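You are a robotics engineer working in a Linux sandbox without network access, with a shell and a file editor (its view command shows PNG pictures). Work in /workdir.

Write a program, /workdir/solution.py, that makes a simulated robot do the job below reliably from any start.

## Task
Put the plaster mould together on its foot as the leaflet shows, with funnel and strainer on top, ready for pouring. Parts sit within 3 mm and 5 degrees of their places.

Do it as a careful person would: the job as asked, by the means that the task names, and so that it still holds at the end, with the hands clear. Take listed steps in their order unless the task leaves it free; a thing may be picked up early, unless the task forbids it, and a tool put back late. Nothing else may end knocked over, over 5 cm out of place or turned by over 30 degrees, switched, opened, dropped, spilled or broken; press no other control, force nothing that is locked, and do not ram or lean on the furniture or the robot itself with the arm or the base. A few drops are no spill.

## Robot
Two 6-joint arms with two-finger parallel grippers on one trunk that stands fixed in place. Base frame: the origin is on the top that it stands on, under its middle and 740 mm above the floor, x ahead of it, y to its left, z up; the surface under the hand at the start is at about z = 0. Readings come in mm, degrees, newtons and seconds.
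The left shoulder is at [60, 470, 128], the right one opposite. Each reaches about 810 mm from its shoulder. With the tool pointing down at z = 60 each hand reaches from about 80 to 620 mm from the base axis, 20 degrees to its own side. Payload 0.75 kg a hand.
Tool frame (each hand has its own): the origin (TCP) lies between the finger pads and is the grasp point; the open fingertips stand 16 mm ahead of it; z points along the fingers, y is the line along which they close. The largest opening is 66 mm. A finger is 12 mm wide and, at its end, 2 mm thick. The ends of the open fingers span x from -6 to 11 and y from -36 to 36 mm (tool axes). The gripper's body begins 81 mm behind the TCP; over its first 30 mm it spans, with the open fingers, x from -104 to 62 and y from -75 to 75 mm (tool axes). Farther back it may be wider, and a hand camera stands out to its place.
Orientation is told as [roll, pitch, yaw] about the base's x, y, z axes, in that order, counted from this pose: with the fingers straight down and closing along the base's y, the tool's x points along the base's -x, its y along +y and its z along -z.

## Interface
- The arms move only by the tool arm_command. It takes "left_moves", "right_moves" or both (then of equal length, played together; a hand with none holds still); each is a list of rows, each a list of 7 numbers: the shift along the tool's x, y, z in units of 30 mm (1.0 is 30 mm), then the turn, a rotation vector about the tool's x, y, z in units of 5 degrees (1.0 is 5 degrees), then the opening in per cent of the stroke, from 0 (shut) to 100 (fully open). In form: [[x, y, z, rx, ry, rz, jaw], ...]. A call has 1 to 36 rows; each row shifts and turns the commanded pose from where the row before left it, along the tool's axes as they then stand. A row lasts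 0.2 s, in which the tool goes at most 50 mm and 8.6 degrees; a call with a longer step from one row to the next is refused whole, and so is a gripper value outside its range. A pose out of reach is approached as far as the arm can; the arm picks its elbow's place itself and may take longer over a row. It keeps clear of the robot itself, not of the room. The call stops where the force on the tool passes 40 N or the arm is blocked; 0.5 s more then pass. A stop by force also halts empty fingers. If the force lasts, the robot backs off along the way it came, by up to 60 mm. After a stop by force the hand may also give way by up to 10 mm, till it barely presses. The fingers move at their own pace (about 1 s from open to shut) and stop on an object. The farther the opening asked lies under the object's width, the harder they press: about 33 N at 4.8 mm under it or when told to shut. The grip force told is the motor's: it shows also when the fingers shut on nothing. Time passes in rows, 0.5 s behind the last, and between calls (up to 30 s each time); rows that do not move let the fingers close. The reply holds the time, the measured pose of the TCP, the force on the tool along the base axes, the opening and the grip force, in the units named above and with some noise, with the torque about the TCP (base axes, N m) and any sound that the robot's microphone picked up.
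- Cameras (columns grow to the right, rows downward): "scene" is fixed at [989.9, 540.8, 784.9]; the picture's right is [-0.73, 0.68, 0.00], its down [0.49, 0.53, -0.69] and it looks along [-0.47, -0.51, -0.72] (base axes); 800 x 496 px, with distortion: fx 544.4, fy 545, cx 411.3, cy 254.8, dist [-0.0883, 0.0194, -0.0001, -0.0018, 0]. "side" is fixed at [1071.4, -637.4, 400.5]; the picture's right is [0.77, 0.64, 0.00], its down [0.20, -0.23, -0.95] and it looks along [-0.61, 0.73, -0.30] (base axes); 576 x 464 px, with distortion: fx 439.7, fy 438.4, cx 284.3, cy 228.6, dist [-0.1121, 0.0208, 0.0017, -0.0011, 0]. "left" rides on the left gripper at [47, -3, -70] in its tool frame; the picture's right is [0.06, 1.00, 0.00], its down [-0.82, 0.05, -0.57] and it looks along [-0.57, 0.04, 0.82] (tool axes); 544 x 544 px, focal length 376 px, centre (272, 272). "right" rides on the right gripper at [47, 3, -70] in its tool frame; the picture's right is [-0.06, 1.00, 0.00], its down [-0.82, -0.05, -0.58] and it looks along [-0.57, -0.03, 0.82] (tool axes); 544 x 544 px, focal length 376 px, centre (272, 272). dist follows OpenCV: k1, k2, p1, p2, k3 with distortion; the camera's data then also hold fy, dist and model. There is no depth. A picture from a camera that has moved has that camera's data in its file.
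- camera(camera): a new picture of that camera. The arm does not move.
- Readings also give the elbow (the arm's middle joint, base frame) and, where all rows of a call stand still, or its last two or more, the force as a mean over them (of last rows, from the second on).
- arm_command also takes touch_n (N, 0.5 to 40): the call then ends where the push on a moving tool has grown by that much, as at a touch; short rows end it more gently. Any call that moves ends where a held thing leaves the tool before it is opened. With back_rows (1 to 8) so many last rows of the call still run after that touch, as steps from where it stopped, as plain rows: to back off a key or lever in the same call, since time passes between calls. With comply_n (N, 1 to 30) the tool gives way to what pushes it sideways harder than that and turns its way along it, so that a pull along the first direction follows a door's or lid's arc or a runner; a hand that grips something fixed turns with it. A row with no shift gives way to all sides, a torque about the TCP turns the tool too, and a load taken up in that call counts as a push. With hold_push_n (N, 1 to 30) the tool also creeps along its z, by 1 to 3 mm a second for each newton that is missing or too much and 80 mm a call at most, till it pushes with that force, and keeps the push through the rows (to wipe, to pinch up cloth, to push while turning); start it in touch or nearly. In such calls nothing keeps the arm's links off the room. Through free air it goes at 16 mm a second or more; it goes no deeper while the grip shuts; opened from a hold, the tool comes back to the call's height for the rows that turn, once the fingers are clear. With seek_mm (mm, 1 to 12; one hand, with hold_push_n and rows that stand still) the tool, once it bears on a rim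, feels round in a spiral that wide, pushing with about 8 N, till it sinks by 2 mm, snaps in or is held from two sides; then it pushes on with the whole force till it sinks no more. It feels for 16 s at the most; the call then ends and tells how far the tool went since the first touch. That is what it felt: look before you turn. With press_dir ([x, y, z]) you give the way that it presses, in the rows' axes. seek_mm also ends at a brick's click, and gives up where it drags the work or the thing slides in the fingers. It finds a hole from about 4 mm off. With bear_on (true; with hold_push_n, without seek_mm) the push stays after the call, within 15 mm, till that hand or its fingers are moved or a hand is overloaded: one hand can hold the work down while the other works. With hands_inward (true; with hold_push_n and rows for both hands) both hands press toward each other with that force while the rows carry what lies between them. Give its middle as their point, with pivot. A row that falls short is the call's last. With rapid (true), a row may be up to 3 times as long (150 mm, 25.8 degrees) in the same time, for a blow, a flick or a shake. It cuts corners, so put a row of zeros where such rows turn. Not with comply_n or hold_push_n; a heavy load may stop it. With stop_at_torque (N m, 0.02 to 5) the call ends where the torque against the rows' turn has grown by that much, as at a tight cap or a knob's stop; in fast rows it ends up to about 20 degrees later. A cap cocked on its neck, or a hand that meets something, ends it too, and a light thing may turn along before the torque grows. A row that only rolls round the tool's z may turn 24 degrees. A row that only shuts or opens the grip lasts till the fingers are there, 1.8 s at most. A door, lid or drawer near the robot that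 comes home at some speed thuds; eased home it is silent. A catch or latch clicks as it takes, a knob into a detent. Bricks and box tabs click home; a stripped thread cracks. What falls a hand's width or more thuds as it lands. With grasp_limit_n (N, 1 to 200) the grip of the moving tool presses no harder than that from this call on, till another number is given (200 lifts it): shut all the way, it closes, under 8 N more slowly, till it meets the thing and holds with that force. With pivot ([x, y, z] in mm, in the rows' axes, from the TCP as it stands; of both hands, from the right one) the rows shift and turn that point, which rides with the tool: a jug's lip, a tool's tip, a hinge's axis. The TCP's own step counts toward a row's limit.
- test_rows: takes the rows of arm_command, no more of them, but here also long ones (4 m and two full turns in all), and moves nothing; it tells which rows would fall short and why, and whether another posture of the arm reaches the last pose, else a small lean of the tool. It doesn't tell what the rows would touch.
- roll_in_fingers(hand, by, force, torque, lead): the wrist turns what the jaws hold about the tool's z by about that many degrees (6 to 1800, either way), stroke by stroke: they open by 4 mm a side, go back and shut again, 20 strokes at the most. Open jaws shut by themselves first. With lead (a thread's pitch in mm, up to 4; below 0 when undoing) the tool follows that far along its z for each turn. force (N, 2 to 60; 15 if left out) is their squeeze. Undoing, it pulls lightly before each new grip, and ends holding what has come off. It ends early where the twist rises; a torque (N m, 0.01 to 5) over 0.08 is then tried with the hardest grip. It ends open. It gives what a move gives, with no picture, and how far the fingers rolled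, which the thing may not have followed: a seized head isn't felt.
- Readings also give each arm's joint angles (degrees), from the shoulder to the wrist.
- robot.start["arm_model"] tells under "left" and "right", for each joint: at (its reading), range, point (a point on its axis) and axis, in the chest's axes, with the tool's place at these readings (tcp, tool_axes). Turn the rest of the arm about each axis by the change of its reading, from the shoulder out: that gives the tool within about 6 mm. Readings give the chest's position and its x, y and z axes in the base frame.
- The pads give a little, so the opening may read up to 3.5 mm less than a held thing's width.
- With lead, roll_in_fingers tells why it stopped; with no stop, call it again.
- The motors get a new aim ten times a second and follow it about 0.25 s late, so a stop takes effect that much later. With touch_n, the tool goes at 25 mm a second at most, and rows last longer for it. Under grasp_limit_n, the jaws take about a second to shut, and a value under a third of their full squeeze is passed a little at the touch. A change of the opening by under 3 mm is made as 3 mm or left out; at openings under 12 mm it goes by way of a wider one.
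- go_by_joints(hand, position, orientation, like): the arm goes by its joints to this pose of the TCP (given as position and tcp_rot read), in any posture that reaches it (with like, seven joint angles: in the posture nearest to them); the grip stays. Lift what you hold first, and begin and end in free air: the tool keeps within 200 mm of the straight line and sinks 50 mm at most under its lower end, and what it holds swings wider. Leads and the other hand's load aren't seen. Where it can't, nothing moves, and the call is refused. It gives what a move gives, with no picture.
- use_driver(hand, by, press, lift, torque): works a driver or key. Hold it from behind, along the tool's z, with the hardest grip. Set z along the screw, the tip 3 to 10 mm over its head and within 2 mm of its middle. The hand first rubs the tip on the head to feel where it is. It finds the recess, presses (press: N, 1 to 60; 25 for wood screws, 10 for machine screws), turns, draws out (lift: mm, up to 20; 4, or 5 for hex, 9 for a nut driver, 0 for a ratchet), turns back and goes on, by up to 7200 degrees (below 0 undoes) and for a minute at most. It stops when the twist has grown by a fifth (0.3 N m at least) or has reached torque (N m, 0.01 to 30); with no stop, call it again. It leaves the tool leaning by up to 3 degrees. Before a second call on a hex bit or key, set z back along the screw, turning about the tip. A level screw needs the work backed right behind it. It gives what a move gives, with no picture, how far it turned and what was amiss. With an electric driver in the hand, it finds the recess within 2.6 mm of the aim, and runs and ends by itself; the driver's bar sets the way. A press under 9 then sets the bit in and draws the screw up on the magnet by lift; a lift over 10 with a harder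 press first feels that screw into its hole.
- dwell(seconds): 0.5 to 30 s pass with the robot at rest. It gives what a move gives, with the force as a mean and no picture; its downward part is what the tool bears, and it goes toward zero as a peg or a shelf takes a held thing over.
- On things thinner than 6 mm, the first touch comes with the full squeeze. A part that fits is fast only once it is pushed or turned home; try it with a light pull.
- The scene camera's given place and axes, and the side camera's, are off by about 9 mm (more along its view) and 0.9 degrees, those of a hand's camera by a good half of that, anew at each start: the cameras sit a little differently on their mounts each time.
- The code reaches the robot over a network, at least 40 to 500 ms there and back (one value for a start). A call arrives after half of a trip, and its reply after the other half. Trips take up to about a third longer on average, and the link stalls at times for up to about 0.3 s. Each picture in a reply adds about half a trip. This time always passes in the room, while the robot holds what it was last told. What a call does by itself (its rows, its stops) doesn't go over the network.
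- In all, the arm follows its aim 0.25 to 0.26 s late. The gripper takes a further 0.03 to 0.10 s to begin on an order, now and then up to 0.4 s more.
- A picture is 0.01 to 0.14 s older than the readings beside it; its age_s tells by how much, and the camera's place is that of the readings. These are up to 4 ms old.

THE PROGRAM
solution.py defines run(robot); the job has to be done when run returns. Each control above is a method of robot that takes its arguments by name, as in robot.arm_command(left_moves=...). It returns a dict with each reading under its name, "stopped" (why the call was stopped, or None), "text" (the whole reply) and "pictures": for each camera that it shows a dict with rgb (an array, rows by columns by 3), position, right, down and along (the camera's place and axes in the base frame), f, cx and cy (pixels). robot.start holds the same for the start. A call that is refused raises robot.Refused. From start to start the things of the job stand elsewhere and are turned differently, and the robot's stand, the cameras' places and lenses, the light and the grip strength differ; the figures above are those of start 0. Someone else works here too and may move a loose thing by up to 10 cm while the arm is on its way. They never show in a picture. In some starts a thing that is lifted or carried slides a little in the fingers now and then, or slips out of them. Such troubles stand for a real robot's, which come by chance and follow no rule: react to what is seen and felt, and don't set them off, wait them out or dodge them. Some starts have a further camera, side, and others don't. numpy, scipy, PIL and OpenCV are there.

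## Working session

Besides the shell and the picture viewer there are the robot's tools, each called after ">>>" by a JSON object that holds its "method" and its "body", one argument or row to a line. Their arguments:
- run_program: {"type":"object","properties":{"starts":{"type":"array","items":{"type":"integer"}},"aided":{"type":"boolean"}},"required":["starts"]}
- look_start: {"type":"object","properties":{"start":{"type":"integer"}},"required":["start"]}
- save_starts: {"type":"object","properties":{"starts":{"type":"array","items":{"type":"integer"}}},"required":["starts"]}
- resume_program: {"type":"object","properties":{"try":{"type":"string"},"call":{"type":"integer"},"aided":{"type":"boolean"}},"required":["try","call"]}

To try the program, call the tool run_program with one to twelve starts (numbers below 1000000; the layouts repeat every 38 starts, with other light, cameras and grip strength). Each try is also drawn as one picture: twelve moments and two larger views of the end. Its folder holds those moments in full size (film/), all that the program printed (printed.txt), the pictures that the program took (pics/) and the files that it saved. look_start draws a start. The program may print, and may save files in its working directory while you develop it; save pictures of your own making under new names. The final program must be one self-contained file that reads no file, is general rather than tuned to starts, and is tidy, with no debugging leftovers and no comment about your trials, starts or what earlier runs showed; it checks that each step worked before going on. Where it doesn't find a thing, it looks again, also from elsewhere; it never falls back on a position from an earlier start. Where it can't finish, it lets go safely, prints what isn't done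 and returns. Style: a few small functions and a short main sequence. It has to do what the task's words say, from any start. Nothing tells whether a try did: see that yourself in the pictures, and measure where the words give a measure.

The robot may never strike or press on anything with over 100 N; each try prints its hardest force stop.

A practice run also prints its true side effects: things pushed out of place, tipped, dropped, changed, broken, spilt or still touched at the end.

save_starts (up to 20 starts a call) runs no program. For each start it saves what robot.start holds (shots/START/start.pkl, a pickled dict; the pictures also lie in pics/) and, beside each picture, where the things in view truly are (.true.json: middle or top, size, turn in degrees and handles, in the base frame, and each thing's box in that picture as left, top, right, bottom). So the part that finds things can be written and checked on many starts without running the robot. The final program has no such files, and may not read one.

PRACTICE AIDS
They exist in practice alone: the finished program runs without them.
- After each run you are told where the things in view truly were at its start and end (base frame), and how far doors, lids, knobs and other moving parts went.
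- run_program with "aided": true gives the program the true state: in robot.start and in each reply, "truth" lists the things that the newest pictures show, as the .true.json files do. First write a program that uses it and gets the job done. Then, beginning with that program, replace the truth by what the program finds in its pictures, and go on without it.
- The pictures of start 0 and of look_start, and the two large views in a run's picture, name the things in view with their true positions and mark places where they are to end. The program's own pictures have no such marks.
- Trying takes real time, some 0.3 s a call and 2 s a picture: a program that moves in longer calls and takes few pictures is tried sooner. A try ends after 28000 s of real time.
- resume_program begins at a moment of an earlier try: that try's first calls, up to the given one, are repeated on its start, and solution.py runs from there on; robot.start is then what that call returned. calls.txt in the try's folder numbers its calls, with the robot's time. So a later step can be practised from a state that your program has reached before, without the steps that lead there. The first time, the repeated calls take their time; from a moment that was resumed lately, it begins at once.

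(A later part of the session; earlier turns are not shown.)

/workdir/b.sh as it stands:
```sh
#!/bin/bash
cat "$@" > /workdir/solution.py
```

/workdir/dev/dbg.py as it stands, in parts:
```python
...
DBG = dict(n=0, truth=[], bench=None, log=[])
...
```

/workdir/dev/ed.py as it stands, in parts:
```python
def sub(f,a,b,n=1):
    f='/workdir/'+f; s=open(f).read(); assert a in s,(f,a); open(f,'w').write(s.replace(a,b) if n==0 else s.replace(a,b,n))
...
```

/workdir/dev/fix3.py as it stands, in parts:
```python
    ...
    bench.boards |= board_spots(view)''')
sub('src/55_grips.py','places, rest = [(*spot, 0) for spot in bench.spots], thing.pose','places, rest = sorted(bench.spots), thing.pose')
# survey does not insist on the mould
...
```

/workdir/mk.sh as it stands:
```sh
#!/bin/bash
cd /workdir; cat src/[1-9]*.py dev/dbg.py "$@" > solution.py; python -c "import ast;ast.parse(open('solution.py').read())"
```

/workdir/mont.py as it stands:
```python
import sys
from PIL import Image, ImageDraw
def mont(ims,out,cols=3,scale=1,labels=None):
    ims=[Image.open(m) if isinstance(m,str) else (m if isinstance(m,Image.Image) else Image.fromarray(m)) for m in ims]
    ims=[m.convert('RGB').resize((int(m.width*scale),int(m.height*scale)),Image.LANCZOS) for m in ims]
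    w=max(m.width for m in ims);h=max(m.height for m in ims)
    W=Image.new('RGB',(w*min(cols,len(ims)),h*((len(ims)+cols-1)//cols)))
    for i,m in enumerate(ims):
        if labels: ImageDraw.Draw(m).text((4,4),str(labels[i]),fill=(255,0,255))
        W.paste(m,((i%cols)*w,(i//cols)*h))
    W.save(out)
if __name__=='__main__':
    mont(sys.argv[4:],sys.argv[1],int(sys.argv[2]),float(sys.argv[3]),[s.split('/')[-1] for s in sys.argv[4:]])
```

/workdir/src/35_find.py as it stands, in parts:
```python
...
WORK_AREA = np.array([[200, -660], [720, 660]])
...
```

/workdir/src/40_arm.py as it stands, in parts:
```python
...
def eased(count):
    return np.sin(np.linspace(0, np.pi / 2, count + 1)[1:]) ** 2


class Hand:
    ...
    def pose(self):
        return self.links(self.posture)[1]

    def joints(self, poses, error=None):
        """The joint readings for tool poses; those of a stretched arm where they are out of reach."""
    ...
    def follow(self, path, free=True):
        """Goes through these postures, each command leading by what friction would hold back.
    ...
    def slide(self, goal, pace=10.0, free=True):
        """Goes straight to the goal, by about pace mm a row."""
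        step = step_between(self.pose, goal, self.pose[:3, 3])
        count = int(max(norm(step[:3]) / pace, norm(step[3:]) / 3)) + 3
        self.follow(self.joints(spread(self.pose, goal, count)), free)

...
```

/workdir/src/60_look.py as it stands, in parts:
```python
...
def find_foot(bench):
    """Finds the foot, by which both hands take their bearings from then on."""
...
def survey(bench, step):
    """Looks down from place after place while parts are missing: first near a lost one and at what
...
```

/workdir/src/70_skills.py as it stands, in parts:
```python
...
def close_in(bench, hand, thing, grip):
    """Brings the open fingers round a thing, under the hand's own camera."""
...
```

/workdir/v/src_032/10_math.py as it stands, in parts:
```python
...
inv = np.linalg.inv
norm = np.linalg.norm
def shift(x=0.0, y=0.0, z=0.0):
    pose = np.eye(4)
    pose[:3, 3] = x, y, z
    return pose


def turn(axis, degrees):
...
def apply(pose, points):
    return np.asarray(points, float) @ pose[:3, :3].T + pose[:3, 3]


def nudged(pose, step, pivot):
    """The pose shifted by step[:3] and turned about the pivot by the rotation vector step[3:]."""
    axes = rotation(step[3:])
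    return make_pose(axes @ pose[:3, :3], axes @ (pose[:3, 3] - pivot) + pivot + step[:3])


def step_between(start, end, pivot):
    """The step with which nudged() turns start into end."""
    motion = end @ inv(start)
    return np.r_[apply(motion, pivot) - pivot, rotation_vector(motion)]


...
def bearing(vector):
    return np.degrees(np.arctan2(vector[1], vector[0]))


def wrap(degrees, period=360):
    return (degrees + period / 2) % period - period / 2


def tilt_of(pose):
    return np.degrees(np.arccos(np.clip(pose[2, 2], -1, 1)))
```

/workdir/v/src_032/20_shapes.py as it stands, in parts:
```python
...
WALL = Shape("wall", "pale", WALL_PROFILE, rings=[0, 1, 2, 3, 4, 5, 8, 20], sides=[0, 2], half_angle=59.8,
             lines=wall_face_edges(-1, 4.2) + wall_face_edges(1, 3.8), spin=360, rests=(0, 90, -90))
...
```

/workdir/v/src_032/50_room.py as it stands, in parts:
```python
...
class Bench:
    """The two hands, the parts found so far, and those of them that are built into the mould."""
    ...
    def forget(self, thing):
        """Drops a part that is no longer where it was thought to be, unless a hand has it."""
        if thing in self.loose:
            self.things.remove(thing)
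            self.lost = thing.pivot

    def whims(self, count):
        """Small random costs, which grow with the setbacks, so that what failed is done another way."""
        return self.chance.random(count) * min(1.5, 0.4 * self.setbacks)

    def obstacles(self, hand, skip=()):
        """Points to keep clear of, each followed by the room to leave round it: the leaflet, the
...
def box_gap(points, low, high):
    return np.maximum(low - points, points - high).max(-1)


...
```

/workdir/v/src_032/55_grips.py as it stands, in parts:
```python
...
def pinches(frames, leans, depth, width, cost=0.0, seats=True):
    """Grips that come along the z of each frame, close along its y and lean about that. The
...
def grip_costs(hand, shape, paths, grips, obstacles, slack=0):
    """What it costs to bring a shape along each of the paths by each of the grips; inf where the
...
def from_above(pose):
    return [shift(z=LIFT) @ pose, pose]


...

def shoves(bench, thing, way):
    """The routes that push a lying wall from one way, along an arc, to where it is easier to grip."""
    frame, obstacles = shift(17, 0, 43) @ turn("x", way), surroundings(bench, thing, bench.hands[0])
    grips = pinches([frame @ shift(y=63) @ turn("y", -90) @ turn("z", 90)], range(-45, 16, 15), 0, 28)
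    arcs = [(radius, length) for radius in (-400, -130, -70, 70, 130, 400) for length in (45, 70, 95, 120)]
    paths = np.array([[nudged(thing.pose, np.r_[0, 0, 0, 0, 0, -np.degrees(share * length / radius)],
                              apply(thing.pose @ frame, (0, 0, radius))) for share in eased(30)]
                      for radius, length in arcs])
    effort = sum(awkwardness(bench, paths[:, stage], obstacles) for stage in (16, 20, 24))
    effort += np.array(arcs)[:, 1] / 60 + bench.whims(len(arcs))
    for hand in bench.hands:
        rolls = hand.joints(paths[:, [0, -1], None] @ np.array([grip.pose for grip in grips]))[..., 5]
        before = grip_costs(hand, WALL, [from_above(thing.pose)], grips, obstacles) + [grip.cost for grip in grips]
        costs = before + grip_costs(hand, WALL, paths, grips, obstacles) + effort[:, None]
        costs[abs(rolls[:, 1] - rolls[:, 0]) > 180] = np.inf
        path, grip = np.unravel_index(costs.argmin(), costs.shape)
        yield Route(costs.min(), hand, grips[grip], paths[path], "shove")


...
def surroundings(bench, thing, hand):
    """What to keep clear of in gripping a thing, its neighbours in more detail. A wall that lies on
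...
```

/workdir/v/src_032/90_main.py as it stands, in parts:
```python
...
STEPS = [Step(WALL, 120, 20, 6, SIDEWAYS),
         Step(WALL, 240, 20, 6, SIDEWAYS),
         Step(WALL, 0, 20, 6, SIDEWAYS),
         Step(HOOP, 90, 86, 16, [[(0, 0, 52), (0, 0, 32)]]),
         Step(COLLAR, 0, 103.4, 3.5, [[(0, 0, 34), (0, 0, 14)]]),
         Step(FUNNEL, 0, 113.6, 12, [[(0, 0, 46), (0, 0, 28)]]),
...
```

```bash
cd /workdir && cp src/55_grips.py v/55_before.py && python - <<'E'
import sys; sys.path.insert(0,'dev')
from ed import *
sub('src/55_grips.py','''def shoves(bench, thing, way):''','''def harmless(path, obstacles):
    """Whether a lying wall stays off the obstacles, and well on the table, when pushed along a path."""
    gaps = [box_gap(apply(inv(pose), obstacles[:, :3])[:, 1:], (-44, 0), (44, 90)).min() for pose in path[::3]]
    middle = apply(path[-1], WALL.middle)[:2]
    return min(gaps) > min(gaps[0] - 2, 4) and box_gap(middle, *WORK_AREA) < -100


def shoves(bench, thing, way):''')
sub('src/55_grips.py','''    effort += np.array(arcs)[:, 1] / 60 + bench.whims(len(arcs))
''','''    effort += np.array(arcs)[:, 1] / 60 + bench.whims(len(arcs))
    effort[[not harmless(path, obstacles) for path in paths]] = np.inf
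''')
sub('src/55_grips.py','''        costs = before + grip_costs(hand, WALL, paths, grips, obstacles) + effort[:, None]
''','''        during = np.maximum(*(grip_costs(hand, WALL, part, grips, obstacles) for part in (paths[:, :15], paths)))
        costs = before + during + effort[:, None]
''')
E
cd dev; time python cover.py 2000 2040 | tail -14; python cover.py 2500 2540 | tail -2
```

```text
2001 FAIL down built 1 m 40.0 [130.  35.  21.] -101 ['none']
2004 FAIL down built 1 m -10.0 [127.   8.  21.] -144 ['none']
2013 FAIL down built 0 m -13.0 [-103.   82.   21.] 122 ['none']
2018 FAIL down built 1 m -10.0 [117. -15.  21.] -88 ['shove r 17.5', 'none']
2019 FAIL down built 0 m -10.0 [115.  50.  21.] 45 ['shove l 25.7', 'none']
2025 FAIL down built 2 m -13.0 [122. -73.  21.] -157 ['none']
2026 FAIL down built 0 m -10.0 [120.  76.  21.] 49 ['none']
2027 FAIL down built 0 m -10.0 [-136.  -51.   21.] -18 ['shove r 18.0', 'shove r 16.5', 'shove l 18.4', 'shove l 16.9']
2029 FAIL down built 2 m -58.0 [-137.   18.   21.] -49 ['none']
2030 FAIL down built 1 m 40.0 [-120. -101.   21.] -172 ['shove r 16.7', 'none']
2036 FAIL down built 2 m 90.0 [  87. -273.   31.] 129 ['table r 27.9']
2039 FAIL down built 1 m -10.0 [ 106. -199.   31.] -68 ['shove r 16.2', 'none']
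up 0 / 0 shoved 0
down 27 / 40 shoved 12
up 0 / 0 shoved 0
down 9 / 40 shoved 16
real	0m24.829s
user	0m48.390s
sys	0m0.209s
```

```bash
cd /workdir; ls dev; grep -l -i "hold_push" dev/* v/* 2>/dev/null | head
```

```text
cover.py
dbg.py
drop.py
e1.py
e2.py
e3.py
e4.py
e5.py
ed.py
err.pkl
explib.py
finger.pkl
fix1.py
fix2.py
fix3.py
foot.py
g_finger.py
g_rest.py
g_wall.py
geo.py
kin.pkl
lib.py
mv.py
mv2.py
p_release.py
survey_views.pkl
t.py
t1.py
t10.py
t11.py
t12.py
t13.py
t14.py
t15.py
t16.py
t17.py
t18.py
t19.py
t2.py
t20.py
t21.py
t22.py
t23.py
t24.py
t25.py
t26.py
t27.py
t28.py
t29.py
t3.py
t30.py
t31.py
t32.py
t33.py
t4.py
t40.py
t41.py
t42.py
t43.py
t44.py
t45.py
t46.py
t47.py
t48.py
t49.py
t5.py
t50.py
t51.py
t52.py
t53.py
t6.py
t7.py
t8.py
t9.py
unused.py
verbose.py
wall.pkl
wall2.pkl
x_grip.py
```

```bash
cd /workdir && python - <<'E'
import sys; sys.path.insert(0,'dev')
from ed import *
sub('src/55_grips.py','''    grips = pinches([frame @ shift(y=63) @ turn("y", -90) @ turn("z", 90)], range(-45, 16, 15), 0, 28)
''','''    grips = [grip for rise, off, width in ((0, 63, 28), (25, 56 if way % 180 else 43, 18 if way % 180 else 28))
             for grip in pinches([frame @ shift(rise, off) @ turn("y", -90) @ turn("z", 90)], range(-45, 31, 15), 0,
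                                 width, rise / 50)]
''')
E
cd dev; time python cover.py 2000 2040 | tail -14; python cover.py 2500 2540 | tail -24
```

```text
2000 FAIL down built 1 m -58.0 [119. -77.  21.] 13 ['none']
2001 FAIL down built 1 m 40.0 [130.  35.  21.] -101 ['none']
2004 FAIL down built 1 m -10.0 [127.   8.  21.] -144 ['none']
2018 FAIL down built 1 m -10.0 [117. -15.  21.] -88 ['shove r 17.1', 'none']
2019 FAIL down built 0 m -10.0 [115.  50.  21.] 45 ['shove l 24.6', 'none']
2025 FAIL down built 2 m -13.0 [122. -73.  21.] -157 ['none']
2026 FAIL down built 0 m -10.0 [120.  76.  21.] 49 ['shove l 26.9', 'none']
2030 FAIL down built 1 m 40.0 [-120. -101.   21.] -172 ['shove r 12.6', 'shove r 12.9', 'shove l 12.3', 'shove r 13.0']
2036 FAIL down built 2 m 90.0 [  87. -273.   31.] 129 ['table r 27.9']
up 0 / 0 shoved 0
down 31 / 40 shoved 15
2508 FAIL down built 1 m -58.0 [145.   5.  21.] -80 ['none']
2509 FAIL down built 1 m -10.0 [134.   4.  21.] 139 ['none']
2510 FAIL down built 0 m -58.0 [118.  73.  21.] 76 ['none']
2511 FAIL down built 0 m 40.0 [130.  43.  21.] 125 ['shove l 15.0', 'none']
2514 FAIL down built 1 m -10.0 [114.  12.  21.] -174 ['none']
2515 FAIL down built 0 m 90.0 [138.  -8.  21.] 161 ['none']
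2516 FAIL down built 1 m -10.0 [129.  58.  21.] 51 ['none']
2517 FAIL down built 0 m -10.0 [-134.  -48.   21.] -45 ['shove r 9.2', 'shove r 11.8', 'shove r 16.8', 'shove r 15.3']
2518 FAIL down built 1 m -10.0 [86. 77. 21.] 40 ['shove l 24.4', 'shove l 27.2', 'none']
2519 FAIL down built 2 m -10.0 [127.  36.  21.] -43 ['shove l 24.3', 'none']
2521 FAIL down built 0 m -10.0 [136. -22.  21.] -144 ['none']
2522 FAIL down built 2 m -10.0 [116.  55.  21.] 33 ['shove l 27.2', 'none']
2523 FAIL down built 2 m -10.0 [142.  41.  21.] 11 ['none']
2525 FAIL down built 1 m -10.0 [-114.  -80.   21.] 7 ['shove r 15.8', 'shove r 24.7', 'shove r 17.9', 'shove r 17.9']
2526 FAIL down built 1 m -58.0 [-118.  -72.   21.] -22 ['shove r 16.3', 'shove r 24.1', 'shove r 16.3', 'shove r 24.0']
2528 FAIL down built 1 m -10.0 [-134.   49.   21.] 134 ['shove l 18.4', 'shove l 12.8', 'shove r 21.3', 'shove l 12.7']
2529 FAIL down built 2 m 90.0 [-131.  -18.   21.] -164 ['shove l 20.8', 'shove r 13.4', 'shove l 12.0', 'shove l 13.0']
2534 FAIL down built 0 m -10.0 [104. -79.  21.] 134 ['shove r 14.3', 'none']
2535 FAIL down built 1 m -10.0 [115. -66.  21.] 134 ['shove r 14.6', 'none']
2537 FAIL down built 0 m -13.0 [112. -48.  21.] -9 ['shove r 29.5', 'shove r 39.2', 'none']
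2538 FAIL down built 1 m -13.0 [131.  64.  21.] -101 ['none']
2539 FAIL down built 1 m -58.0 [140.  -9.  21.] 38 ['none']
up 0 / 0 shoved 0
down 13 / 40 shoved 23
real	0m34.422s
user	1m7.215s
sys	0m0.214s
```

```bash
cd /workdir && ./b.sh src/[1-9]*.py && python dev/unused.py; awk 'length>120' solution.py | wc -l; wc -l solution.py; python -c "import solution"; cp -r src v/src_033
```

```text
once ['run']
undefined set()
long adjust 34
long plan 28
0
1837 solution.py
```

>>> {"method": "run_program", "body": {
  "starts": [304,305,306,307,308,309,310,311,320,323,335,338]
}}

```text
start 304: the program ran to its end; ended at 727 s after 286 calls; force stops 0; side effects: none; picture: runs/033_start304/film.png
truly, at the start (base frame, mm): mould foot middle [470.0, 40.0, 15.0], turned 90.0 degrees; mould wall middle [586.0, -317.0, 55.0], turned -174.0 degrees; mould wall middle [497.0, -199.0, 55.0], turned -170.0 degrees; mould wall middle [394.0, -297.0, 55.0], turned 50.0 degrees; mould hoop middle [590.0, 295.0, 19.0], turned 100.0 degrees; pouring collar middle [510.0, 400.0, 25.0], turned 90.0 degrees; slip funnel middle [460.0, 275.0, 42.0], turned 180.0 degrees; slip strainer middle [380.0, 391.0, 21.0], turned -11.0 degrees; mould leaflet middle [164.0, 66.0, 133.0], turned 91.0 degrees; mould fittings board middle [495.0, 330.0, 5.0], turned 90.0 degrees; mould wall board middle [495.0, -250.0, 5.0], turned 90.0 degrees
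truly, at the end (base frame, mm): mould foot middle [470.0, 40.0, 15.0], turned 90.0 degrees; mould wall middle [499.0, 42.0, 65.0], turned -60.0 degrees; mould wall middle [455.0, 63.0, 65.0], turned 60.0 degrees; mould wall middle [457.0, 14.0, 65.0], turned 180.0 degrees; mould hoop middle [470.0, 40.0, 95.0], turned 89.0 degrees; pouring collar middle [470.0, 39.0, 119.0], turned 90.0 degrees; slip funnel middle [469.0, 40.0, 146.0], turned 12.0 degrees; slip strainer middle [470.0, 66.0, 178.0], turned 90.0 degrees; mould fittings board middle [495.0, 330.0, 5.0], turned 90.0 degrees; mould wall board middle [495.0, -250.0, 5.0], turned 90.0 degrees
The mould is ready for pouring.

start 305: the program ran to its end; ended at 870 s after 288 calls; force stops 0; side effects: none; picture: runs/033_start305/film.png
truly, at the start (base frame, mm): mould foot middle [470.0, 90.0, 15.0], turned 90.0 degrees; mould wall middle [520.0, -300.0, 55.0], turned 70.0 degrees; mould wall middle [497.0, -149.0, 55.0], turned -170.0 degrees; mould wall middle [394.0, -247.0, 55.0], turned 50.0 degrees; mould hoop middle [590.0, 345.0, 19.0], turned 100.0 degrees; pouring collar middle [510.0, 450.0, 25.0], turned 90.0 degrees; slip funnel middle [460.0, 325.0, 42.0], turned 180.0 degrees; slip strainer middle [328.0, 452.0, 19.0], turned 111.0 degrees; mould leaflet middle [170.0, 103.0, 133.0], turned 91.0 degrees; mould fittings board middle [495.0, 380.0, 5.0], turned 90.0 degrees; mould wall board middle [495.0, -200.0, 5.0], turned 90.0 degrees
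truly, at the end (base frame, mm): mould foot middle [470.0, 90.0, 15.0], turned 90.0 degrees; mould wall middle [457.0, 64.0, 65.0], turned 179.0 degrees; mould wall middle [455.0, 115.0, 65.0], turned 59.0 degrees; mould wall middle [544.0, 32.0, 30.0], turned 85.0 degrees; mould hoop middle [590.0, 345.0, 19.0], turned 100.0 degrees; pouring collar middle [510.0, 450.0, 25.0], turned 90.0 degrees; slip funnel middle [460.0, 325.0, 42.0], turned 180.0 degrees; slip strainer middle [328.0, 452.0, 19.0], turned 111.0 degrees; mould fittings board middle [495.0, 380.0, 5.0], turned 90.0 degrees; mould wall board middle [495.0, -200.0, 5.0], turned 90.0 degrees; mould leaflet middle [170.0, 103.0, 133.0], turned 91.0 degrees
Trouble: the wall is not where it was
Trouble: stopped in row 14 (left hand): the held thing left the tool
Trouble: no grip takes the wall to its place
Trouble: no grip takes the wall to its place
Trouble: no grip takes the wall to its place
Trouble: no grip takes the wall to its place
Trouble: no grip takes the wall to its place
Trouble: no grip takes the wall to its place
Trouble: no grip takes the wall to its place
Trouble: no grip takes the wall to its place
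Trouble: no grip takes the wall to its place
Trouble: no grip takes the wall to its place
Trouble: no grip takes the wall to its place
Trouble: no grip takes the wall to its place
Trouble: no grip takes the wall to its place
Trouble: no grip takes the wall to its place
Trouble: no grip takes the wall to its place
Trouble: no grip takes the wall to its place
Trouble: no grip takes the wall to its place
Trouble: no grip takes the wall to its place
Trouble: no grip takes the wall to its place
Trouble: no grip takes the wall to its place
Trouble: no grip takes the wall to its place
Trouble: no grip takes the wall to its place
Trouble: no grip takes the wall to its place
Trouble: no grip takes the wall to its place
Trouble: no grip takes the wall to its place
Trouble: no grip takes the wall to its place
Trouble: no grip takes the wall to its place
Trouble: no grip takes the wall to its place
Not done: wall, hoop, collar, funnel, strainer

start 306: the program ran to its end; ended at 1033 s after 374 calls; force stops 0; side effects: none; picture: runs/033_start306/film.png
truly, at the start (base frame, mm): mould foot middle [470.0, 40.0, 15.0], turned 90.0 degrees; mould wall middle [563.0, -345.0, 55.0], turned 55.0 degrees; mould wall middle [497.0, -199.0, 55.0], turned -170.0 degrees; mould wall middle [394.0, -297.0, 55.0], turned 50.0 degrees; mould hoop middle [590.0, 295.0, 19.0], turned 100.0 degrees; pouring collar middle [510.0, 400.0, 25.0], turned 90.0 degrees; slip funnel middle [460.0, 275.0, 42.0], turned 180.0 degrees; slip strainer middle [330.0, 422.0, 19.0], turned 100.0 degrees; mould leaflet middle [160.0, 51.0, 133.0], turned 91.0 degrees; mould wall board middle [495.0, -250.0, 5.0], turned 90.0 degrees; mould fittings board middle [495.0, 330.0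, 5.0], turned 90.0 degrees
truly, at the end (base frame, mm): mould foot middle [472.0, 43.0, 15.0], turned 91.0 degrees; mould wall middle [500.0, 45.0, 65.0], turned -61.0 degrees; mould wall middle [457.0, 68.0, 65.0], turned 59.0 degrees; mould wall middle [458.0, 17.0, 65.0], turned 178.0 degrees; mould hoop middle [472.0, 43.0, 95.0], turned 90.0 degrees; pouring collar middle [472.0, 44.0, 119.0], turned 138.0 degrees; slip funnel middle [471.0, 45.0, 146.0], turned 23.0 degrees; slip strainer middle [473.0, 70.0, 178.0], turned 89.0 degrees; mould fittings board middle [495.0, 330.0, 5.0], turned 90.0 degrees; mould wall board middle [495.0, -250.0, 5.0], turned 90.0 degrees
Trouble: stopped in row 7 (left hand): the held thing left the tool
Trouble: stopped in row 5 (left hand): the held thing left the tool
Trouble: the strainer is not where it was
The mould is ready for pouring.

start 307: the program ran to its end; ended at 805 s after 367 calls; force stops 0; side effects: none; picture: runs/033_start307/film.png
truly, at the start (base frame, mm): mould foot middle [473.0, -58.0, 15.0], turned 90.0 degrees; mould wall middle [591.0, -402.0, 55.0], turned 105.0 degrees; mould wall middle [497.0, -299.0, 55.0], turned -170.0 degrees; mould wall middle [394.0, -397.0, 55.0], turned 50.0 degrees; mould hoop middle [590.0, 195.0, 19.0], turned 100.0 degrees; pouring collar middle [510.0, 300.0, 25.0], turned 90.0 degrees; slip funnel middle [460.0, 175.0, 42.0], turned 180.0 degrees; slip strainer middle [352.0, 280.0, 21.0], turned 93.0 degrees; mould leaflet middle [171.0, -40.0, 133.0], turned 90.0 degrees; mould fittings board middle [495.0, 230.0, 5.0], turned 90.0 degrees; mould wall board middle [495.0, -350.0, 5.0], turned 90.0 degrees
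truly, at the end (base frame, mm): mould foot middle [474.0, -58.0, 15.0], turned 90.0 degrees; mould wall middle [503.0, -55.0, 65.0], turned -58.0 degrees; mould wall middle [459.0, -34.0, 65.0], turned 62.0 degrees; mould wall middle [463.0, -83.0, 65.0], turned -178.0 degrees; mould hoop middle [476.0, -58.0, 95.0], turned 91.0 degrees; pouring collar middle [474.0, -58.0, 119.0], turned 33.0 degrees; slip funnel middle [475.0, -57.0, 146.0], turned -14.0 degrees; slip strainer middle [474.0, -32.0, 178.0], turned 90.0 degrees; mould wall board middle [495.0, -350.0, 5.0], turned 90.0 degrees; mould fittings board middle [495.0, 230.0, 5.0], turned 90.0 degrees
Trouble: the wall is not where it was
Trouble: stopped in row 5 (left hand): the held thing left the tool
Trouble: not in place: collar, funnel
The mould is ready for pouring.

start 308: the program ran to its end; ended at 978 s after 402 calls; force stops 0; side effects: none; picture: runs/033_start308/film.png
truly, at the start (base frame, mm): mould foot middle [470.0, -10.0, 15.0], turned 90.0 degrees; mould wall middle [591.0, -352.0, 55.0], turned 105.0 degrees; mould wall middle [497.0, -249.0, 55.0], turned -170.0 degrees; mould wall middle [394.0, -347.0, 55.0], turned 50.0 degrees; mould hoop middle [613.0, 382.0, 19.0], turned 90.0 degrees; pouring collar middle [510.0, 350.0, 25.0], turned 90.0 degrees; slip funnel middle [460.0, 225.0, 42.0], turned 180.0 degrees; slip strainer middle [353.0, 412.0, 18.0], turned 64.0 degrees; mould leaflet middle [161.0, 12.0, 133.0], turned 91.0 degrees; mould fittings board middle [495.0, 280.0, 5.0], turned 90.0 degrees; mould wall board middle [495.0, -300.0, 5.0], turned 90.0 degrees
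truly, at the end (base frame, mm): mould foot middle [470.0, -10.0, 15.0], turned 90.0 degrees; mould wall middle [498.0, -10.0, 65.0], turned -62.0 degrees; mould wall middle [455.0, 14.0, 65.0], turned 59.0 degrees; mould wall middle [456.0, -35.0, 65.0], turned 178.0 degrees; mould hoop middle [471.0, -10.0, 95.0], turned 89.0 degrees; pouring collar middle [470.0, -10.0, 119.0], turned 54.0 degrees; slip funnel middle [470.0, -10.0, 146.0], turned -2.0 degrees; slip strainer middle [469.0, 16.0, 178.0], turned 89.0 degrees; mould wall board middle [495.0, -300.0, 5.0], turned 90.0 degrees; mould fittings board middle [495.0, 280.0, 5.0], turned 90.0 degrees
Trouble: the wall cannot be brought over its seat
Trouble: the wall cannot be brought over its seat
Trouble: the wall is not where it was
Trouble: stopped in row 1 (right hand): the held thing left the tool
Trouble: the collar cannot be brought over its seat
Trouble: stopped in row 5 (left hand): the held thing left the tool
Trouble: the strainer does not lie as it seemed
The mould is ready for pouring.

start 309: the program ran to its end; ended at 665 s after 265 calls; force stops 0; side effects: none; picture: runs/033_start309/film.png
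truly, at the start (base frame, mm): mould foot middle [470.0, -10.0, 15.0], turned 90.0 degrees; mould wall middle [564.0, -402.0, 55.0], turned -56.0 degrees; mould wall middle [497.0, -249.0, 55.0], turned -170.0 degrees; mould wall middle [394.0, -347.0, 55.0], turned 50.0 degrees; mould hoop middle [590.0, 245.0, 19.0], turned 100.0 degrees; pouring collar middle [510.0, 350.0, 25.0], turned 90.0 degrees; slip funnel middle [460.0, 225.0, 42.0], turned 180.0 degrees; slip strainer middle [290.0, 334.0, 12.0], turned 123.0 degrees; mould leaflet middle [163.0, 16.0, 133.0], turned 89.0 degrees; mould wall board middle [495.0, -300.0, 5.0], turned 90.0 degrees; mould fittings board middle [495.0, 280.0, 5.0], turned 90.0 degrees
truly, at the end (base frame, mm): mould foot middle [470.0, -10.0, 15.0], turned 90.0 degrees; mould wall middle [500.0, -8.0, 65.0], turned -61.0 degrees; mould wall middle [456.0, 14.0, 65.0], turned 60.0 degrees; mould wall middle [458.0, -35.0, 65.0], turned -180.0 degrees; mould hoop middle [471.0, -9.0, 95.0], turned 91.0 degrees; pouring collar middle [471.0, -9.0, 119.0], turned 91.0 degrees; slip funnel middle [471.0, -8.0, 146.0], turned 1.0 degrees; slip strainer middle [470.0, 16.0, 178.0], turned 91.0 degrees; mould wall board middle [495.0, -300.0, 5.0], turned 90.0 degrees; mould fittings board middle [495.0, 280.0, 5.0], turned 90.0 degrees
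Trouble: the wall is not where it was
The mould is ready for pouring.

start 310: the program ran to its end; ended at 670 s after 275 calls; force stops 0; side effects: none; picture: runs/033_start310/film.png
truly, at the start (base frame, mm): mould foot middle [470.0, -10.0, 15.0], turned 90.0 degrees; mould wall middle [520.0, -392.0, 55.0], turned 77.0 degrees; mould wall middle [503.0, -256.0, 55.0], turned -171.0 degrees; mould wall middle [399.0, -352.0, 55.0], turned 49.0 degrees; mould hoop middle [590.0, 245.0, 19.0], turned 100.0 degrees; pouring collar middle [510.0, 350.0, 25.0], turned 90.0 degrees; slip funnel middle [460.0, 225.0, 42.0], turned 180.0 degrees; slip strainer middle [379.0, 400.0, 21.0], turned -28.0 degrees; mould leaflet middle [183.0, 10.0, 133.0], turned 89.0 degrees; mould fittings board middle [495.0, 280.0, 5.0], turned 90.0 degrees; mould wall board middle [500.0, -307.0, 5.0], turned 89.0 degrees
truly, at the end (base frame, mm): mould foot middle [471.0, -9.0, 15.0], turned 90.0 degrees; mould wall middle [500.0, -6.0, 65.0], turned -60.0 degrees; mould wall middle [455.0, 16.0, 65.0], turned 61.0 degrees; mould wall middle [458.0, -34.0, 65.0], turned 180.0 degrees; mould hoop middle [471.0, -8.0, 95.0], turned 90.0 degrees; pouring collar middle [471.0, -9.0, 119.0], turned 89.0 degrees; slip funnel middle [471.0, -9.0, 146.0], turned 2.0 degrees; slip strainer middle [471.0, 17.0, 178.0], turned 90.0 degrees; mould wall board middle [500.0, -306.0, 5.0], turned 89.0 degrees; mould fittings board middle [495.0, 280.0, 5.0], turned 90.0 degrees
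Trouble: stopped in row 1 (right hand): the held thing left the tool
The mould is ready for pouring.

start 311: the program ran to its end; ended at 651 s after 283 calls; force stops 0; side effects: none; picture: runs/033_start311/film.png
truly, at the start (base frame, mm): mould foot middle [470.0, -10.0, 15.0], turned 90.0 degrees; mould wall middle [518.0, -381.0, 55.0], turned -157.0 degrees; mould wall middle [497.0, -249.0, 55.0], turned -170.0 degrees; mould wall middle [394.0, -347.0, 55.0], turned 50.0 degrees; mould hoop middle [590.0, 245.0, 19.0], turned 100.0 degrees; pouring collar middle [510.0, 350.0, 25.0], turned 90.0 degrees; slip funnel middle [460.0, 225.0, 42.0], turned 180.0 degrees; slip strainer middle [360.0, 423.0, 15.0], turned 92.0 degrees; mould leaflet middle [163.0, 6.0, 133.0], turned 91.0 degrees; mould fittings board middle [495.0, 280.0, 5.0], turned 90.0 degrees; mould wall board middle [495.0, -300.0, 5.0], turned 90.0 degrees
truly, at the end (base frame, mm): mould foot middle [471.0, -9.0, 15.0], turned 90.0 degrees; mould wall middle [500.0, -7.0, 65.0], turned -62.0 degrees; mould wall middle [456.0, 16.0, 65.0], turned 60.0 degrees; mould wall middle [457.0, -34.0, 65.0], turned 179.0 degrees; mould hoop middle [471.0, -8.0, 95.0], turned 90.0 degrees; pouring collar middle [472.0, -7.0, 119.0], turned 89.0 degrees; slip funnel middle [472.0, -7.0, 146.0], turned 0.0 degrees; slip strainer middle [470.0, 18.0, 178.0], turned 91.0 degrees; mould wall board middle [495.0, -300.0, 5.0], turned 90.0 degrees; mould fittings board middle [495.0, 280.0, 5.0], turned 90.0 degrees
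Trouble: not in place: funnel
The mould is ready for pouring.

start 320: the program ran to its end; ended at 631 s after 271 calls; force stops 0; side effects: none; picture: runs/033_start320/film.png
truly, at the start (base frame, mm): mould foot middle [470.0, -10.0, 15.0], turned 90.0 degrees; mould wall middle [558.0, -479.0, 21.0], turned 159.0 degrees; mould wall middle [497.0, -249.0, 55.0], turned -170.0 degrees; mould wall middle [394.0, -347.0, 55.0], turned 50.0 degrees; mould hoop middle [590.0, 245.0, 19.0], turned 100.0 degrees; pouring collar middle [510.0, 350.0, 25.0], turned 90.0 degrees; slip funnel middle [460.0, 225.0, 42.0], turned 180.0 degrees; slip strainer middle [384.0, 372.0, 21.0], turned 65.0 degrees; mould leaflet middle [173.0, -4.0, 133.0], turned 90.0 degrees; mould fittings board middle [495.0, 280.0, 5.0], turned 90.0 degrees; mould wall board middle [495.0, -300.0, 5.0], turned 90.0 degrees
truly, at the end (base frame, mm): mould foot middle [470.0, -10.0, 15.0], turned 90.0 degrees; mould wall middle [499.0, -8.0, 65.0], turned -60.0 degrees; mould wall middle [455.0, 14.0, 65.0], turned 60.0 degrees; mould wall middle [457.0, -36.0, 65.0], turned -180.0 degrees; mould hoop middle [471.0, -11.0, 95.0], turned 89.0 degrees; pouring collar middle [471.0, -10.0, 119.0], turned 150.0 degrees; slip funnel middle [471.0, -10.0, 146.0], turned 15.0 degrees; slip strainer middle [470.0, 16.0, 178.0], turned 90.0 degrees; mould wall board middle [495.0, -300.0, 5.0], turned 90.0 degrees; mould fittings board middle [495.0, 280.0, 5.0], turned 90.0 degrees
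The mould is ready for pouring.

start 323: the program ran to its end; ended at 701 s after 271 calls; force stops 0; side effects: none; picture: runs/033_start323/film.png
truly, at the start (base frame, mm): mould foot middle [473.0, -13.0, 15.0], turned 91.0 degrees; mould wall middle [576.0, -484.0, 20.0], turned 24.0 degrees; mould wall middle [497.0, -249.0, 55.0], turned -170.0 degrees; mould wall middle [394.0, -347.0, 55.0], turned 50.0 degrees; mould hoop middle [619.0, 355.0, 19.0], turned 82.0 degrees; pouring collar middle [510.0, 350.0, 25.0], turned 90.0 degrees; slip funnel middle [460.0, 225.0, 42.0], turned 180.0 degrees; slip strainer middle [404.0, 365.0, 21.0], turned 93.0 degrees; mould leaflet middle [169.0, 16.0, 133.0], turned 92.0 degrees; mould wall board middle [495.0, -300.0, 5.0], turned 90.0 degrees; mould fittings board middle [495.0, 280.0, 5.0], turned 90.0 degrees
truly, at the end (base frame, mm): mould foot middle [473.0, -13.0, 15.0], turned 91.0 degrees; mould wall middle [502.0, -11.0, 65.0], turned -61.0 degrees; mould wall middle [459.0, 12.0, 65.0], turned 59.0 degrees; mould wall middle [461.0, -38.0, 65.0], turned 178.0 degrees; mould hoop middle [473.0, -12.0, 95.0], turned 89.0 degrees; pouring collar middle [473.0, -12.0, 119.0], turned 90.0 degrees; slip funnel middle [474.0, -12.0, 146.0], turned -1.0 degrees; slip strainer middle [475.0, 14.0, 178.0], turned 88.0 degrees; mould wall board middle [495.0, -300.0, 5.0], turned 90.0 degrees; mould fittings board middle [495.0, 280.0, 5.0], turned 90.0 degrees
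The mould is ready for pouring.

start 335: the program ran to its end; ended at 690 s after 268 calls; force stops 0; side effects: none; picture: runs/033_start335/film.png
truly, at the start (base frame, mm): mould foot middle [470.0, -10.0, 15.0], turned 90.0 degrees; mould wall middle [567.0, -483.0, 20.0], turned 1.0 degrees; mould wall middle [497.0, -249.0, 55.0], turned -170.0 degrees; mould wall middle [394.0, -347.0, 55.0], turned 50.0 degrees; mould hoop middle [590.0, 245.0, 19.0], turned 100.0 degrees; pouring collar middle [510.0, 350.0, 25.0], turned 90.0 degrees; slip funnel middle [460.0, 225.0, 42.0], turned 180.0 degrees; slip strainer middle [314.0, 394.0, 16.0], turned 71.0 degrees; mould leaflet middle [190.0, -10.0, 133.0], turned 90.0 degrees; mould fittings board middle [495.0, 280.0, 5.0], turned 90.0 degrees; mould wall board middle [495.0, -300.0, 5.0], turned 90.0 degrees
truly, at the end (base frame, mm): mould foot middle [470.0, -10.0, 15.0], turned 90.0 degrees; mould wall middle [499.0, -8.0, 65.0], turned -60.0 degrees; mould wall middle [455.0, 13.0, 65.0], turned 61.0 degrees; mould wall middle [458.0, -36.0, 65.0], turned -179.0 degrees; mould hoop middle [471.0, -10.0, 95.0], turned 89.0 degrees; pouring collar middle [470.0, -10.0, 119.0], turned 179.0 degrees; slip funnel middle [470.0, -9.0, 146.0], turned 14.0 degrees; slip strainer middle [471.0, 17.0, 178.0], turned 90.0 degrees; mould wall board middle [495.0, -300.0, 5.0], turned 90.0 degrees; mould fittings board middle [495.0, 280.0, 5.0], turned 90.0 degrees
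Trouble: stopped in row 14 (left hand): the held thing left the tool
Trouble: no clear way for the right arm
The mould is ready for pouring.

start 338: the program ran to its end; ended at 740 s after 300 calls; force stops 0; side effects: none; picture: runs/033_start338/film.png
truly, at the start (base frame, mm): mould foot middle [470.0, 40.0, 15.0], turned 90.0 degrees; mould wall middle [544.0, -427.0, 20.0], turned -31.0 degrees; mould wall middle [497.0, -199.0, 55.0], turned -170.0 degrees; mould wall middle [394.0, -297.0, 55.0], turned 50.0 degrees; mould hoop middle [590.0, 295.0, 19.0], turned 100.0 degrees; pouring collar middle [510.0, 400.0, 25.0], turned 90.0 degrees; slip funnel middle [460.0, 275.0, 42.0], turned 180.0 degrees; slip strainer middle [370.0, 452.0, 21.0], turned 48.0 degrees; mould leaflet middle [190.0, 40.0, 133.0], turned 90.0 degrees; mould fittings board middle [495.0, 330.0, 5.0], turned 90.0 degrees; mould wall board middle [495.0, -250.0, 5.0], turned 90.0 degrees
truly, at the end (base frame, mm): mould foot middle [470.0, 40.0, 15.0], turned 90.0 degrees; mould wall middle [499.0, 42.0, 65.0], turned -59.0 degrees; mould wall middle [454.0, 64.0, 65.0], turned 60.0 degrees; mould wall middle [458.0, 14.0, 65.0], turned 180.0 degrees; mould hoop middle [471.0, 40.0, 95.0], turned 90.0 degrees; pouring collar middle [470.0, 39.0, 119.0], turned 90.0 degrees; slip funnel middle [470.0, 40.0, 146.0], turned 63.0 degrees; slip strainer middle [469.0, 66.0, 178.0], turned 90.0 degrees; mould fittings board middle [495.0, 330.0, 5.0], turned 90.0 degrees; mould wall board middle [495.0, -250.0, 5.0], turned 90.0 degrees
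Trouble: the wall is not where it was
The mould is ready for pouring.
```

```bash
cd /workdir && ls runs/033_start305/ runs/033_start305/film; ls runs/033_start305/pics/*.png | wc -l; grep camera runs/033_start305/calls.txt | awk '{printf "%s@%s ", $1,$2}'
```

```text
runs/033_start305/:
calls.txt
film
film.png
pics
printed.txt
solution.py

runs/033_start305/film:
00_0s.png
01_32s.png
02_70s.png
03_112s.png
04_141s.png
05_188s.png
06_248s.png
07_318s.png
08_422s.png
09_548s.png
10_700s.png
11_870s.png
85
3@11.9 4@15.5 7@26.0 9@32.5 11@40.5 15@63.5 17@70.4 19@81.2 22@84.4 24@86.4 27@90.8 30@106.1 42@142.1 44@143.8 48@148.3 50@149.9 54@155.6 59@185.2 60@185.7 62@188.2 64@190.1 66@192.7 69@197.6 70@198.1 72@203.5 75@221.6 80@235.6 83@250.0 86@253.1 88@255.1 91@259.5 93@265.9 103@291.8 106@294.7 108@296.6 111@301.1 121@327.6 123@344.4 127@348.7 129@350.8 132@355.2 135@367.5 146@396.4 148@398.2 150@400.2 153@404.6 157@421.9 158@422.3 162@427.3 164@429.1 166@431.8 169@436.6 170@437.0 177@455.4 179@461.6 183@471.6 187@485.1 191@497.8 195@509.6 199@522.0 203@535.9 207@549.4 211@563.1 215@576.7 219@593.1 223@609.0 227@625.7 231@641.3 235@657.0 239@672.7 243@688.0 247@703.5 251@718.8 255@733.7 259@748.4 263@763.3 267@778.2 271@793.3 275@808.6 279@823.4 283@838.0 
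```

```bash
cd /workdir && R=runs/033_start305; ls $R/pics/*.png | sed -n '62,66p'; python mont.py v/m.png 3 0.85 $(ls $R/pics/*.png | sed -n '63,64p') $R/film/11_870s.png
```

```text
runs/033_start305/pics/227_left.png
runs/033_start305/pics/231_left.png
runs/033_start305/pics/236_left.png
runs/033_start305/pics/240_left.png
runs/033_start305/pics/245_left.png
```

View /workdir/v/m.png

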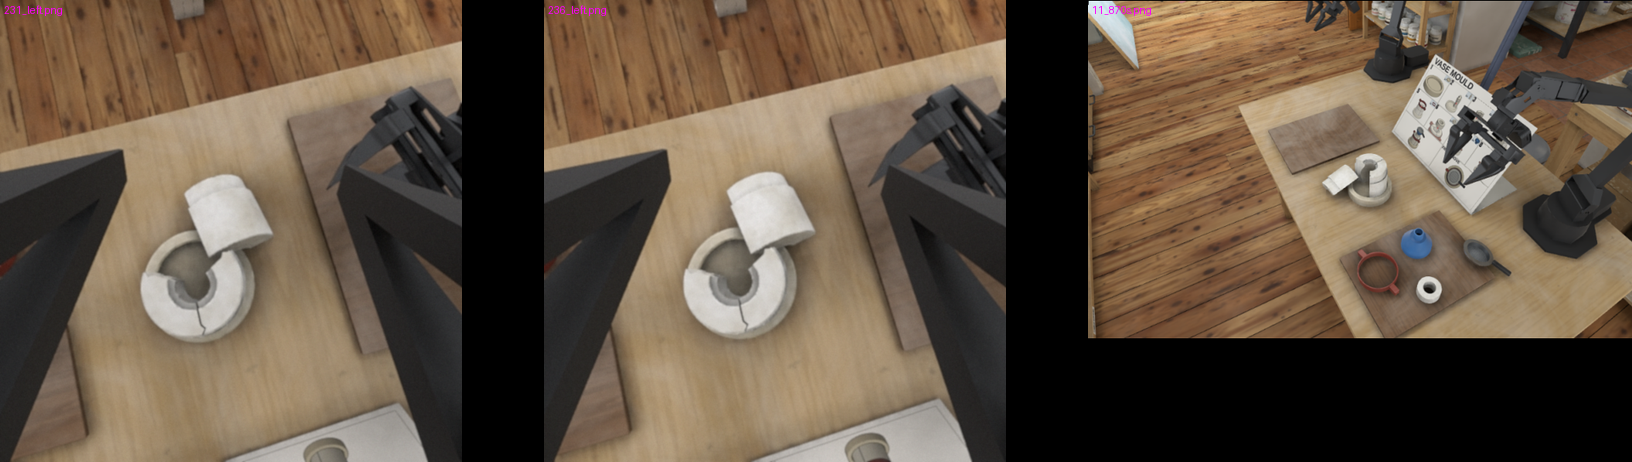

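```bash
cd /workdir && cat > dev/e6.py <<'E'


def _true_wall(p):
    t=min([t for t in DBG['truth'] if t['name']=='mould wall'],key=lambda t:norm(t['centre']-p)); return t['centre'],t['yaw'],t['tilt']
def _run(robot):
    bench=Bench(robot); find_foot(bench); survey(bench,STEPS[0])
    for way,width,press,move in [(0,50,14,(-60,0,0)),(90,50,14,(-50,0,0)),(0,56,24,(60,0,30)),(90,60,24,(-60,0,-30)),(0,56,8,(60,0,0)),(90,30,16,(-60,0,30))]:
        thing=[t for t in bench.loose if t.shape is WALL and t.pose[2,0]>0.9][0]; hand=bench.hands[1]
        top=np.sqrt(50.85**2-(width/2)**2*bool(way))
        frame=shift(top+6,0,36)@turn('x',way)@turn('y',-90)@turn('z',90)
        grips=pinches([frame],range(-30,31,10),0,width-16)
        costs=grip_costs(hand,WALL,[from_above(thing.pose)],grips,surroundings(bench,thing,hand),3)[0]+[g.cost for g in grips]
        grip=grips[costs.argmin()]
        close_in(bench,hand,thing,grip); before=_true_wall(thing.pivot); b0=bearing(thing.pose[:3,2]); p0=thing.pivot
        start=thing.pose@grip.pose
        hand.slide(shift(z=-6-press)@start,pace=4,free=False)
        f0=hand.reading['right_contact_force']; z0=hand.pose[2,3]-start[2,3]
        path=np.array([nudged(shift(z=-6-press)@start,s*np.r_[move[0],move[1],0,0,0,move[2]],p0) for s in eased(24)])
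        hand.follow(hand.joints(path),free=False); f1=hand.reading['right_contact_force']; went=step_between(start,hand.pose,p0)
        hand.slide(shift(z=45)@hand.pose)
        bench.forget(thing); survey(bench,STEPS[0])
        thing=[t for t in bench.loose if t.shape is WALL and t.pose[2,0]>0.9][0]
        print('way',way,'w',width,'press',press,'lean %.0f'%(180-tilt_of(start)),'axis %.0f'%b0,'z0 %.1f'%z0,'F',f0,f1,'hand',went,'wall',thing.pivot-p0,'%.0f'%wrap(bearing(thing.pose[:3,2])-b0))
E
./mk.sh dev/e6.py
```

```text
(no output)
```

>>> {"method": "run_program", "body": {
  "starts": [31,34],
  "aided": true
}}

```text
start 31: the program ran to its end; ended at 286 s after 96 calls; force stops 0; side effects: none; picture: runs/034_start31/film.png
truly, at the start (base frame, mm): mould foot middle [470.0, -10.0, 15.0], turned 90.0 degrees; mould wall middle [567.0, -483.0, 20.0], turned 1.0 degrees; mould wall middle [497.0, -249.0, 55.0], turned -170.0 degrees; mould wall middle [394.0, -347.0, 55.0], turned 50.0 degrees; mould hoop middle [590.0, 245.0, 19.0], turned 100.0 degrees; pouring collar middle [510.0, 350.0, 25.0], turned 90.0 degrees; slip funnel middle [460.0, 225.0, 42.0], turned 180.0 degrees; slip strainer middle [314.0, 394.0, 16.0], turned 71.0 degrees; mould leaflet middle [190.0, -10.0, 133.0], turned 90.0 degrees; mould fittings board middle [495.0, 280.0, 5.0], turned 90.0 degrees; mould wall board middle [495.0, -300.0, 5.0], turned 90.0 degrees
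truly, at the end (base frame, mm): mould foot middle [470.0, -10.0, 15.0], turned 90.0 degrees; mould wall middle [490.0, -489.0, 20.0], turned 32.0 degrees; mould wall middle [497.0, -249.0, 55.0], turned -170.0 degrees; mould wall middle [394.0, -347.0, 55.0], turned 50.0 degrees; mould hoop middle [590.0, 245.0, 19.0], turned 100.0 degrees; pouring collar middle [510.0, 350.0, 25.0], turned 90.0 degrees; slip funnel middle [460.0, 225.0, 42.0], turned 180.0 degrees; slip strainer middle [314.0, 394.0, 16.0], turned 71.0 degrees; mould fittings board middle [495.0, 280.0, 5.0], turned 90.0 degrees; mould wall board middle [495.0, -300.0, 5.0], turned 90.0 degrees
way 0 w 50 press 14 lean 1 axis -89 z0 -6.9 F [-0.2, -0.2, 21.4] [13.7, -0.3, -1.7] hand [-59.    0.4 -18.9  -0.   -0.    0. ] wall [-0.9 -0.4 -1.3] 0
way 90 w 50 press 14 lean 2 axis -89 z0 -7.1 F [-0.2, 1.3, 21.7] [14.4, 0.5, 7.2] hand [-40.7   0.9  -6.1  -0.2  -2.5   0.4] wall [-38.   -1.4  -1.1] 7
way 0 w 56 press 24 lean 1 axis -82 z0 -7.1 F [-3.1, -2.2, 34.2] [-23.6, 1.6, 23.7] hand [62.6  6.4 -6.7  0.1 -1.5 30.6] wall [46.2 -0.4 -1.5] 13
way 90 w 60 press 24 lean 3 axis -69 z0 -8.1 F [-2.5, 0.9, 32.4] [14.3, -0.4, 11.8] hand [-45.    4.1  -8.    0.8  -3.8 -28.2] wall [-44.8   1.1  -0.8] -22
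way 0 w 56 press 8 lean 1 axis -92 z0 -6.9 F [2.0, -0.1, 17.0] [-16.9, -0.5, -0.7] hand [ 59.1  -0.3 -15.2  -0.1   0.2  -0.3] wall [-3.1 -1.  -1.5] -1
way 90 w 30 press 16 lean 2 axis -93 z0 -7.3 F [-3.1, 0.2, 27.5] [12.9, 0.7, 9.1] hand [-48.7   0.4  -6.7  -0.5  -2.6  30. ] wall [-48.5  -1.8  -1.3] 36

start 34: the program ran to its end; ended at 171 s after 53 calls; force stops 1, the hardest at 43 N; side effects: vm wall0 is still touched; picture: runs/034_start34/film.png
truly, at the start (base frame, mm): mould foot middle [470.0, 40.0, 15.0], turned 90.0 degrees; mould wall middle [544.0, -427.0, 20.0], turned -31.0 degrees; mould wall middle [497.0, -199.0, 55.0], turned -170.0 degrees; mould wall middle [394.0, -297.0, 55.0], turned 50.0 degrees; mould hoop middle [590.0, 295.0, 19.0], turned 100.0 degrees; pouring collar middle [510.0, 400.0, 25.0], turned 90.0 degrees; slip funnel middle [460.0, 275.0, 42.0], turned 180.0 degrees; slip strainer middle [370.0, 452.0, 21.0], turned 48.0 degrees; mould leaflet middle [190.0, 40.0, 133.0], turned 90.0 degrees; mould fittings board middle [495.0, 330.0, 5.0], turned 90.0 degrees; mould wall board middle [495.0, -250.0, 5.0], turned 90.0 degrees
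truly, at the end (base frame, mm): mould foot middle [470.0, 40.0, 15.0], turned 90.0 degrees; mould wall middle [496.0, -428.0, 20.0], turned -33.0 degrees; mould wall middle [497.0, -199.0, 55.0], turned -170.0 degrees; mould wall middle [394.0, -297.0, 55.0], turned 50.0 degrees; mould hoop middle [590.0, 295.0, 19.0], turned 100.0 degrees; pouring collar middle [510.0, 400.0, 25.0], turned 90.0 degrees; slip funnel middle [460.0, 275.0, 42.0], turned 180.0 degrees; slip strainer middle [370.0, 452.0, 21.0], turned 48.0 degrees; mould wall board middle [495.0, -250.0, 5.0], turned 90.0 degrees; mould fittings board middle [495.0, 330.0, 5.0], turned 90.0 degrees
way 0 w 50 press 14 lean 2 axis -122 z0 -7.1 F [-2.5, 0.7, 21.5] [14.0, 2.9, -1.8] hand [-59.1   1.4 -18.6   0.1  -0.2   0.5] wall [-12.8  -2.7  -3.3] -1
way 90 w 50 press 14 lean 2 axis -123 z0 -6.3 F [-4.9, -1.0, 22.2] [14.6, 0.5, 5.3] hand [-41.2   0.5  -7.3   0.   -2.1   0.5] wall [-41.4   2.3  -2.4] -0
= old(*a, **k)
  File "solution.py", line 794, in follow
    self.send(self.links(np.array(aims), AS_READ)[1])
    ~~~~~~~~~^^^^^^^^^^^^^^^^^^^^^^^^^^^^^^^^^^^^^^^^
  File "solution.py", line 785, in send
    raise Trouble(self.reading["stopped"].split(";")[0])
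<run_path>.Trouble: stopped in row 10 (right hand): the force on the tool passed its limit at 43 N (the readings are from after the stop)
```

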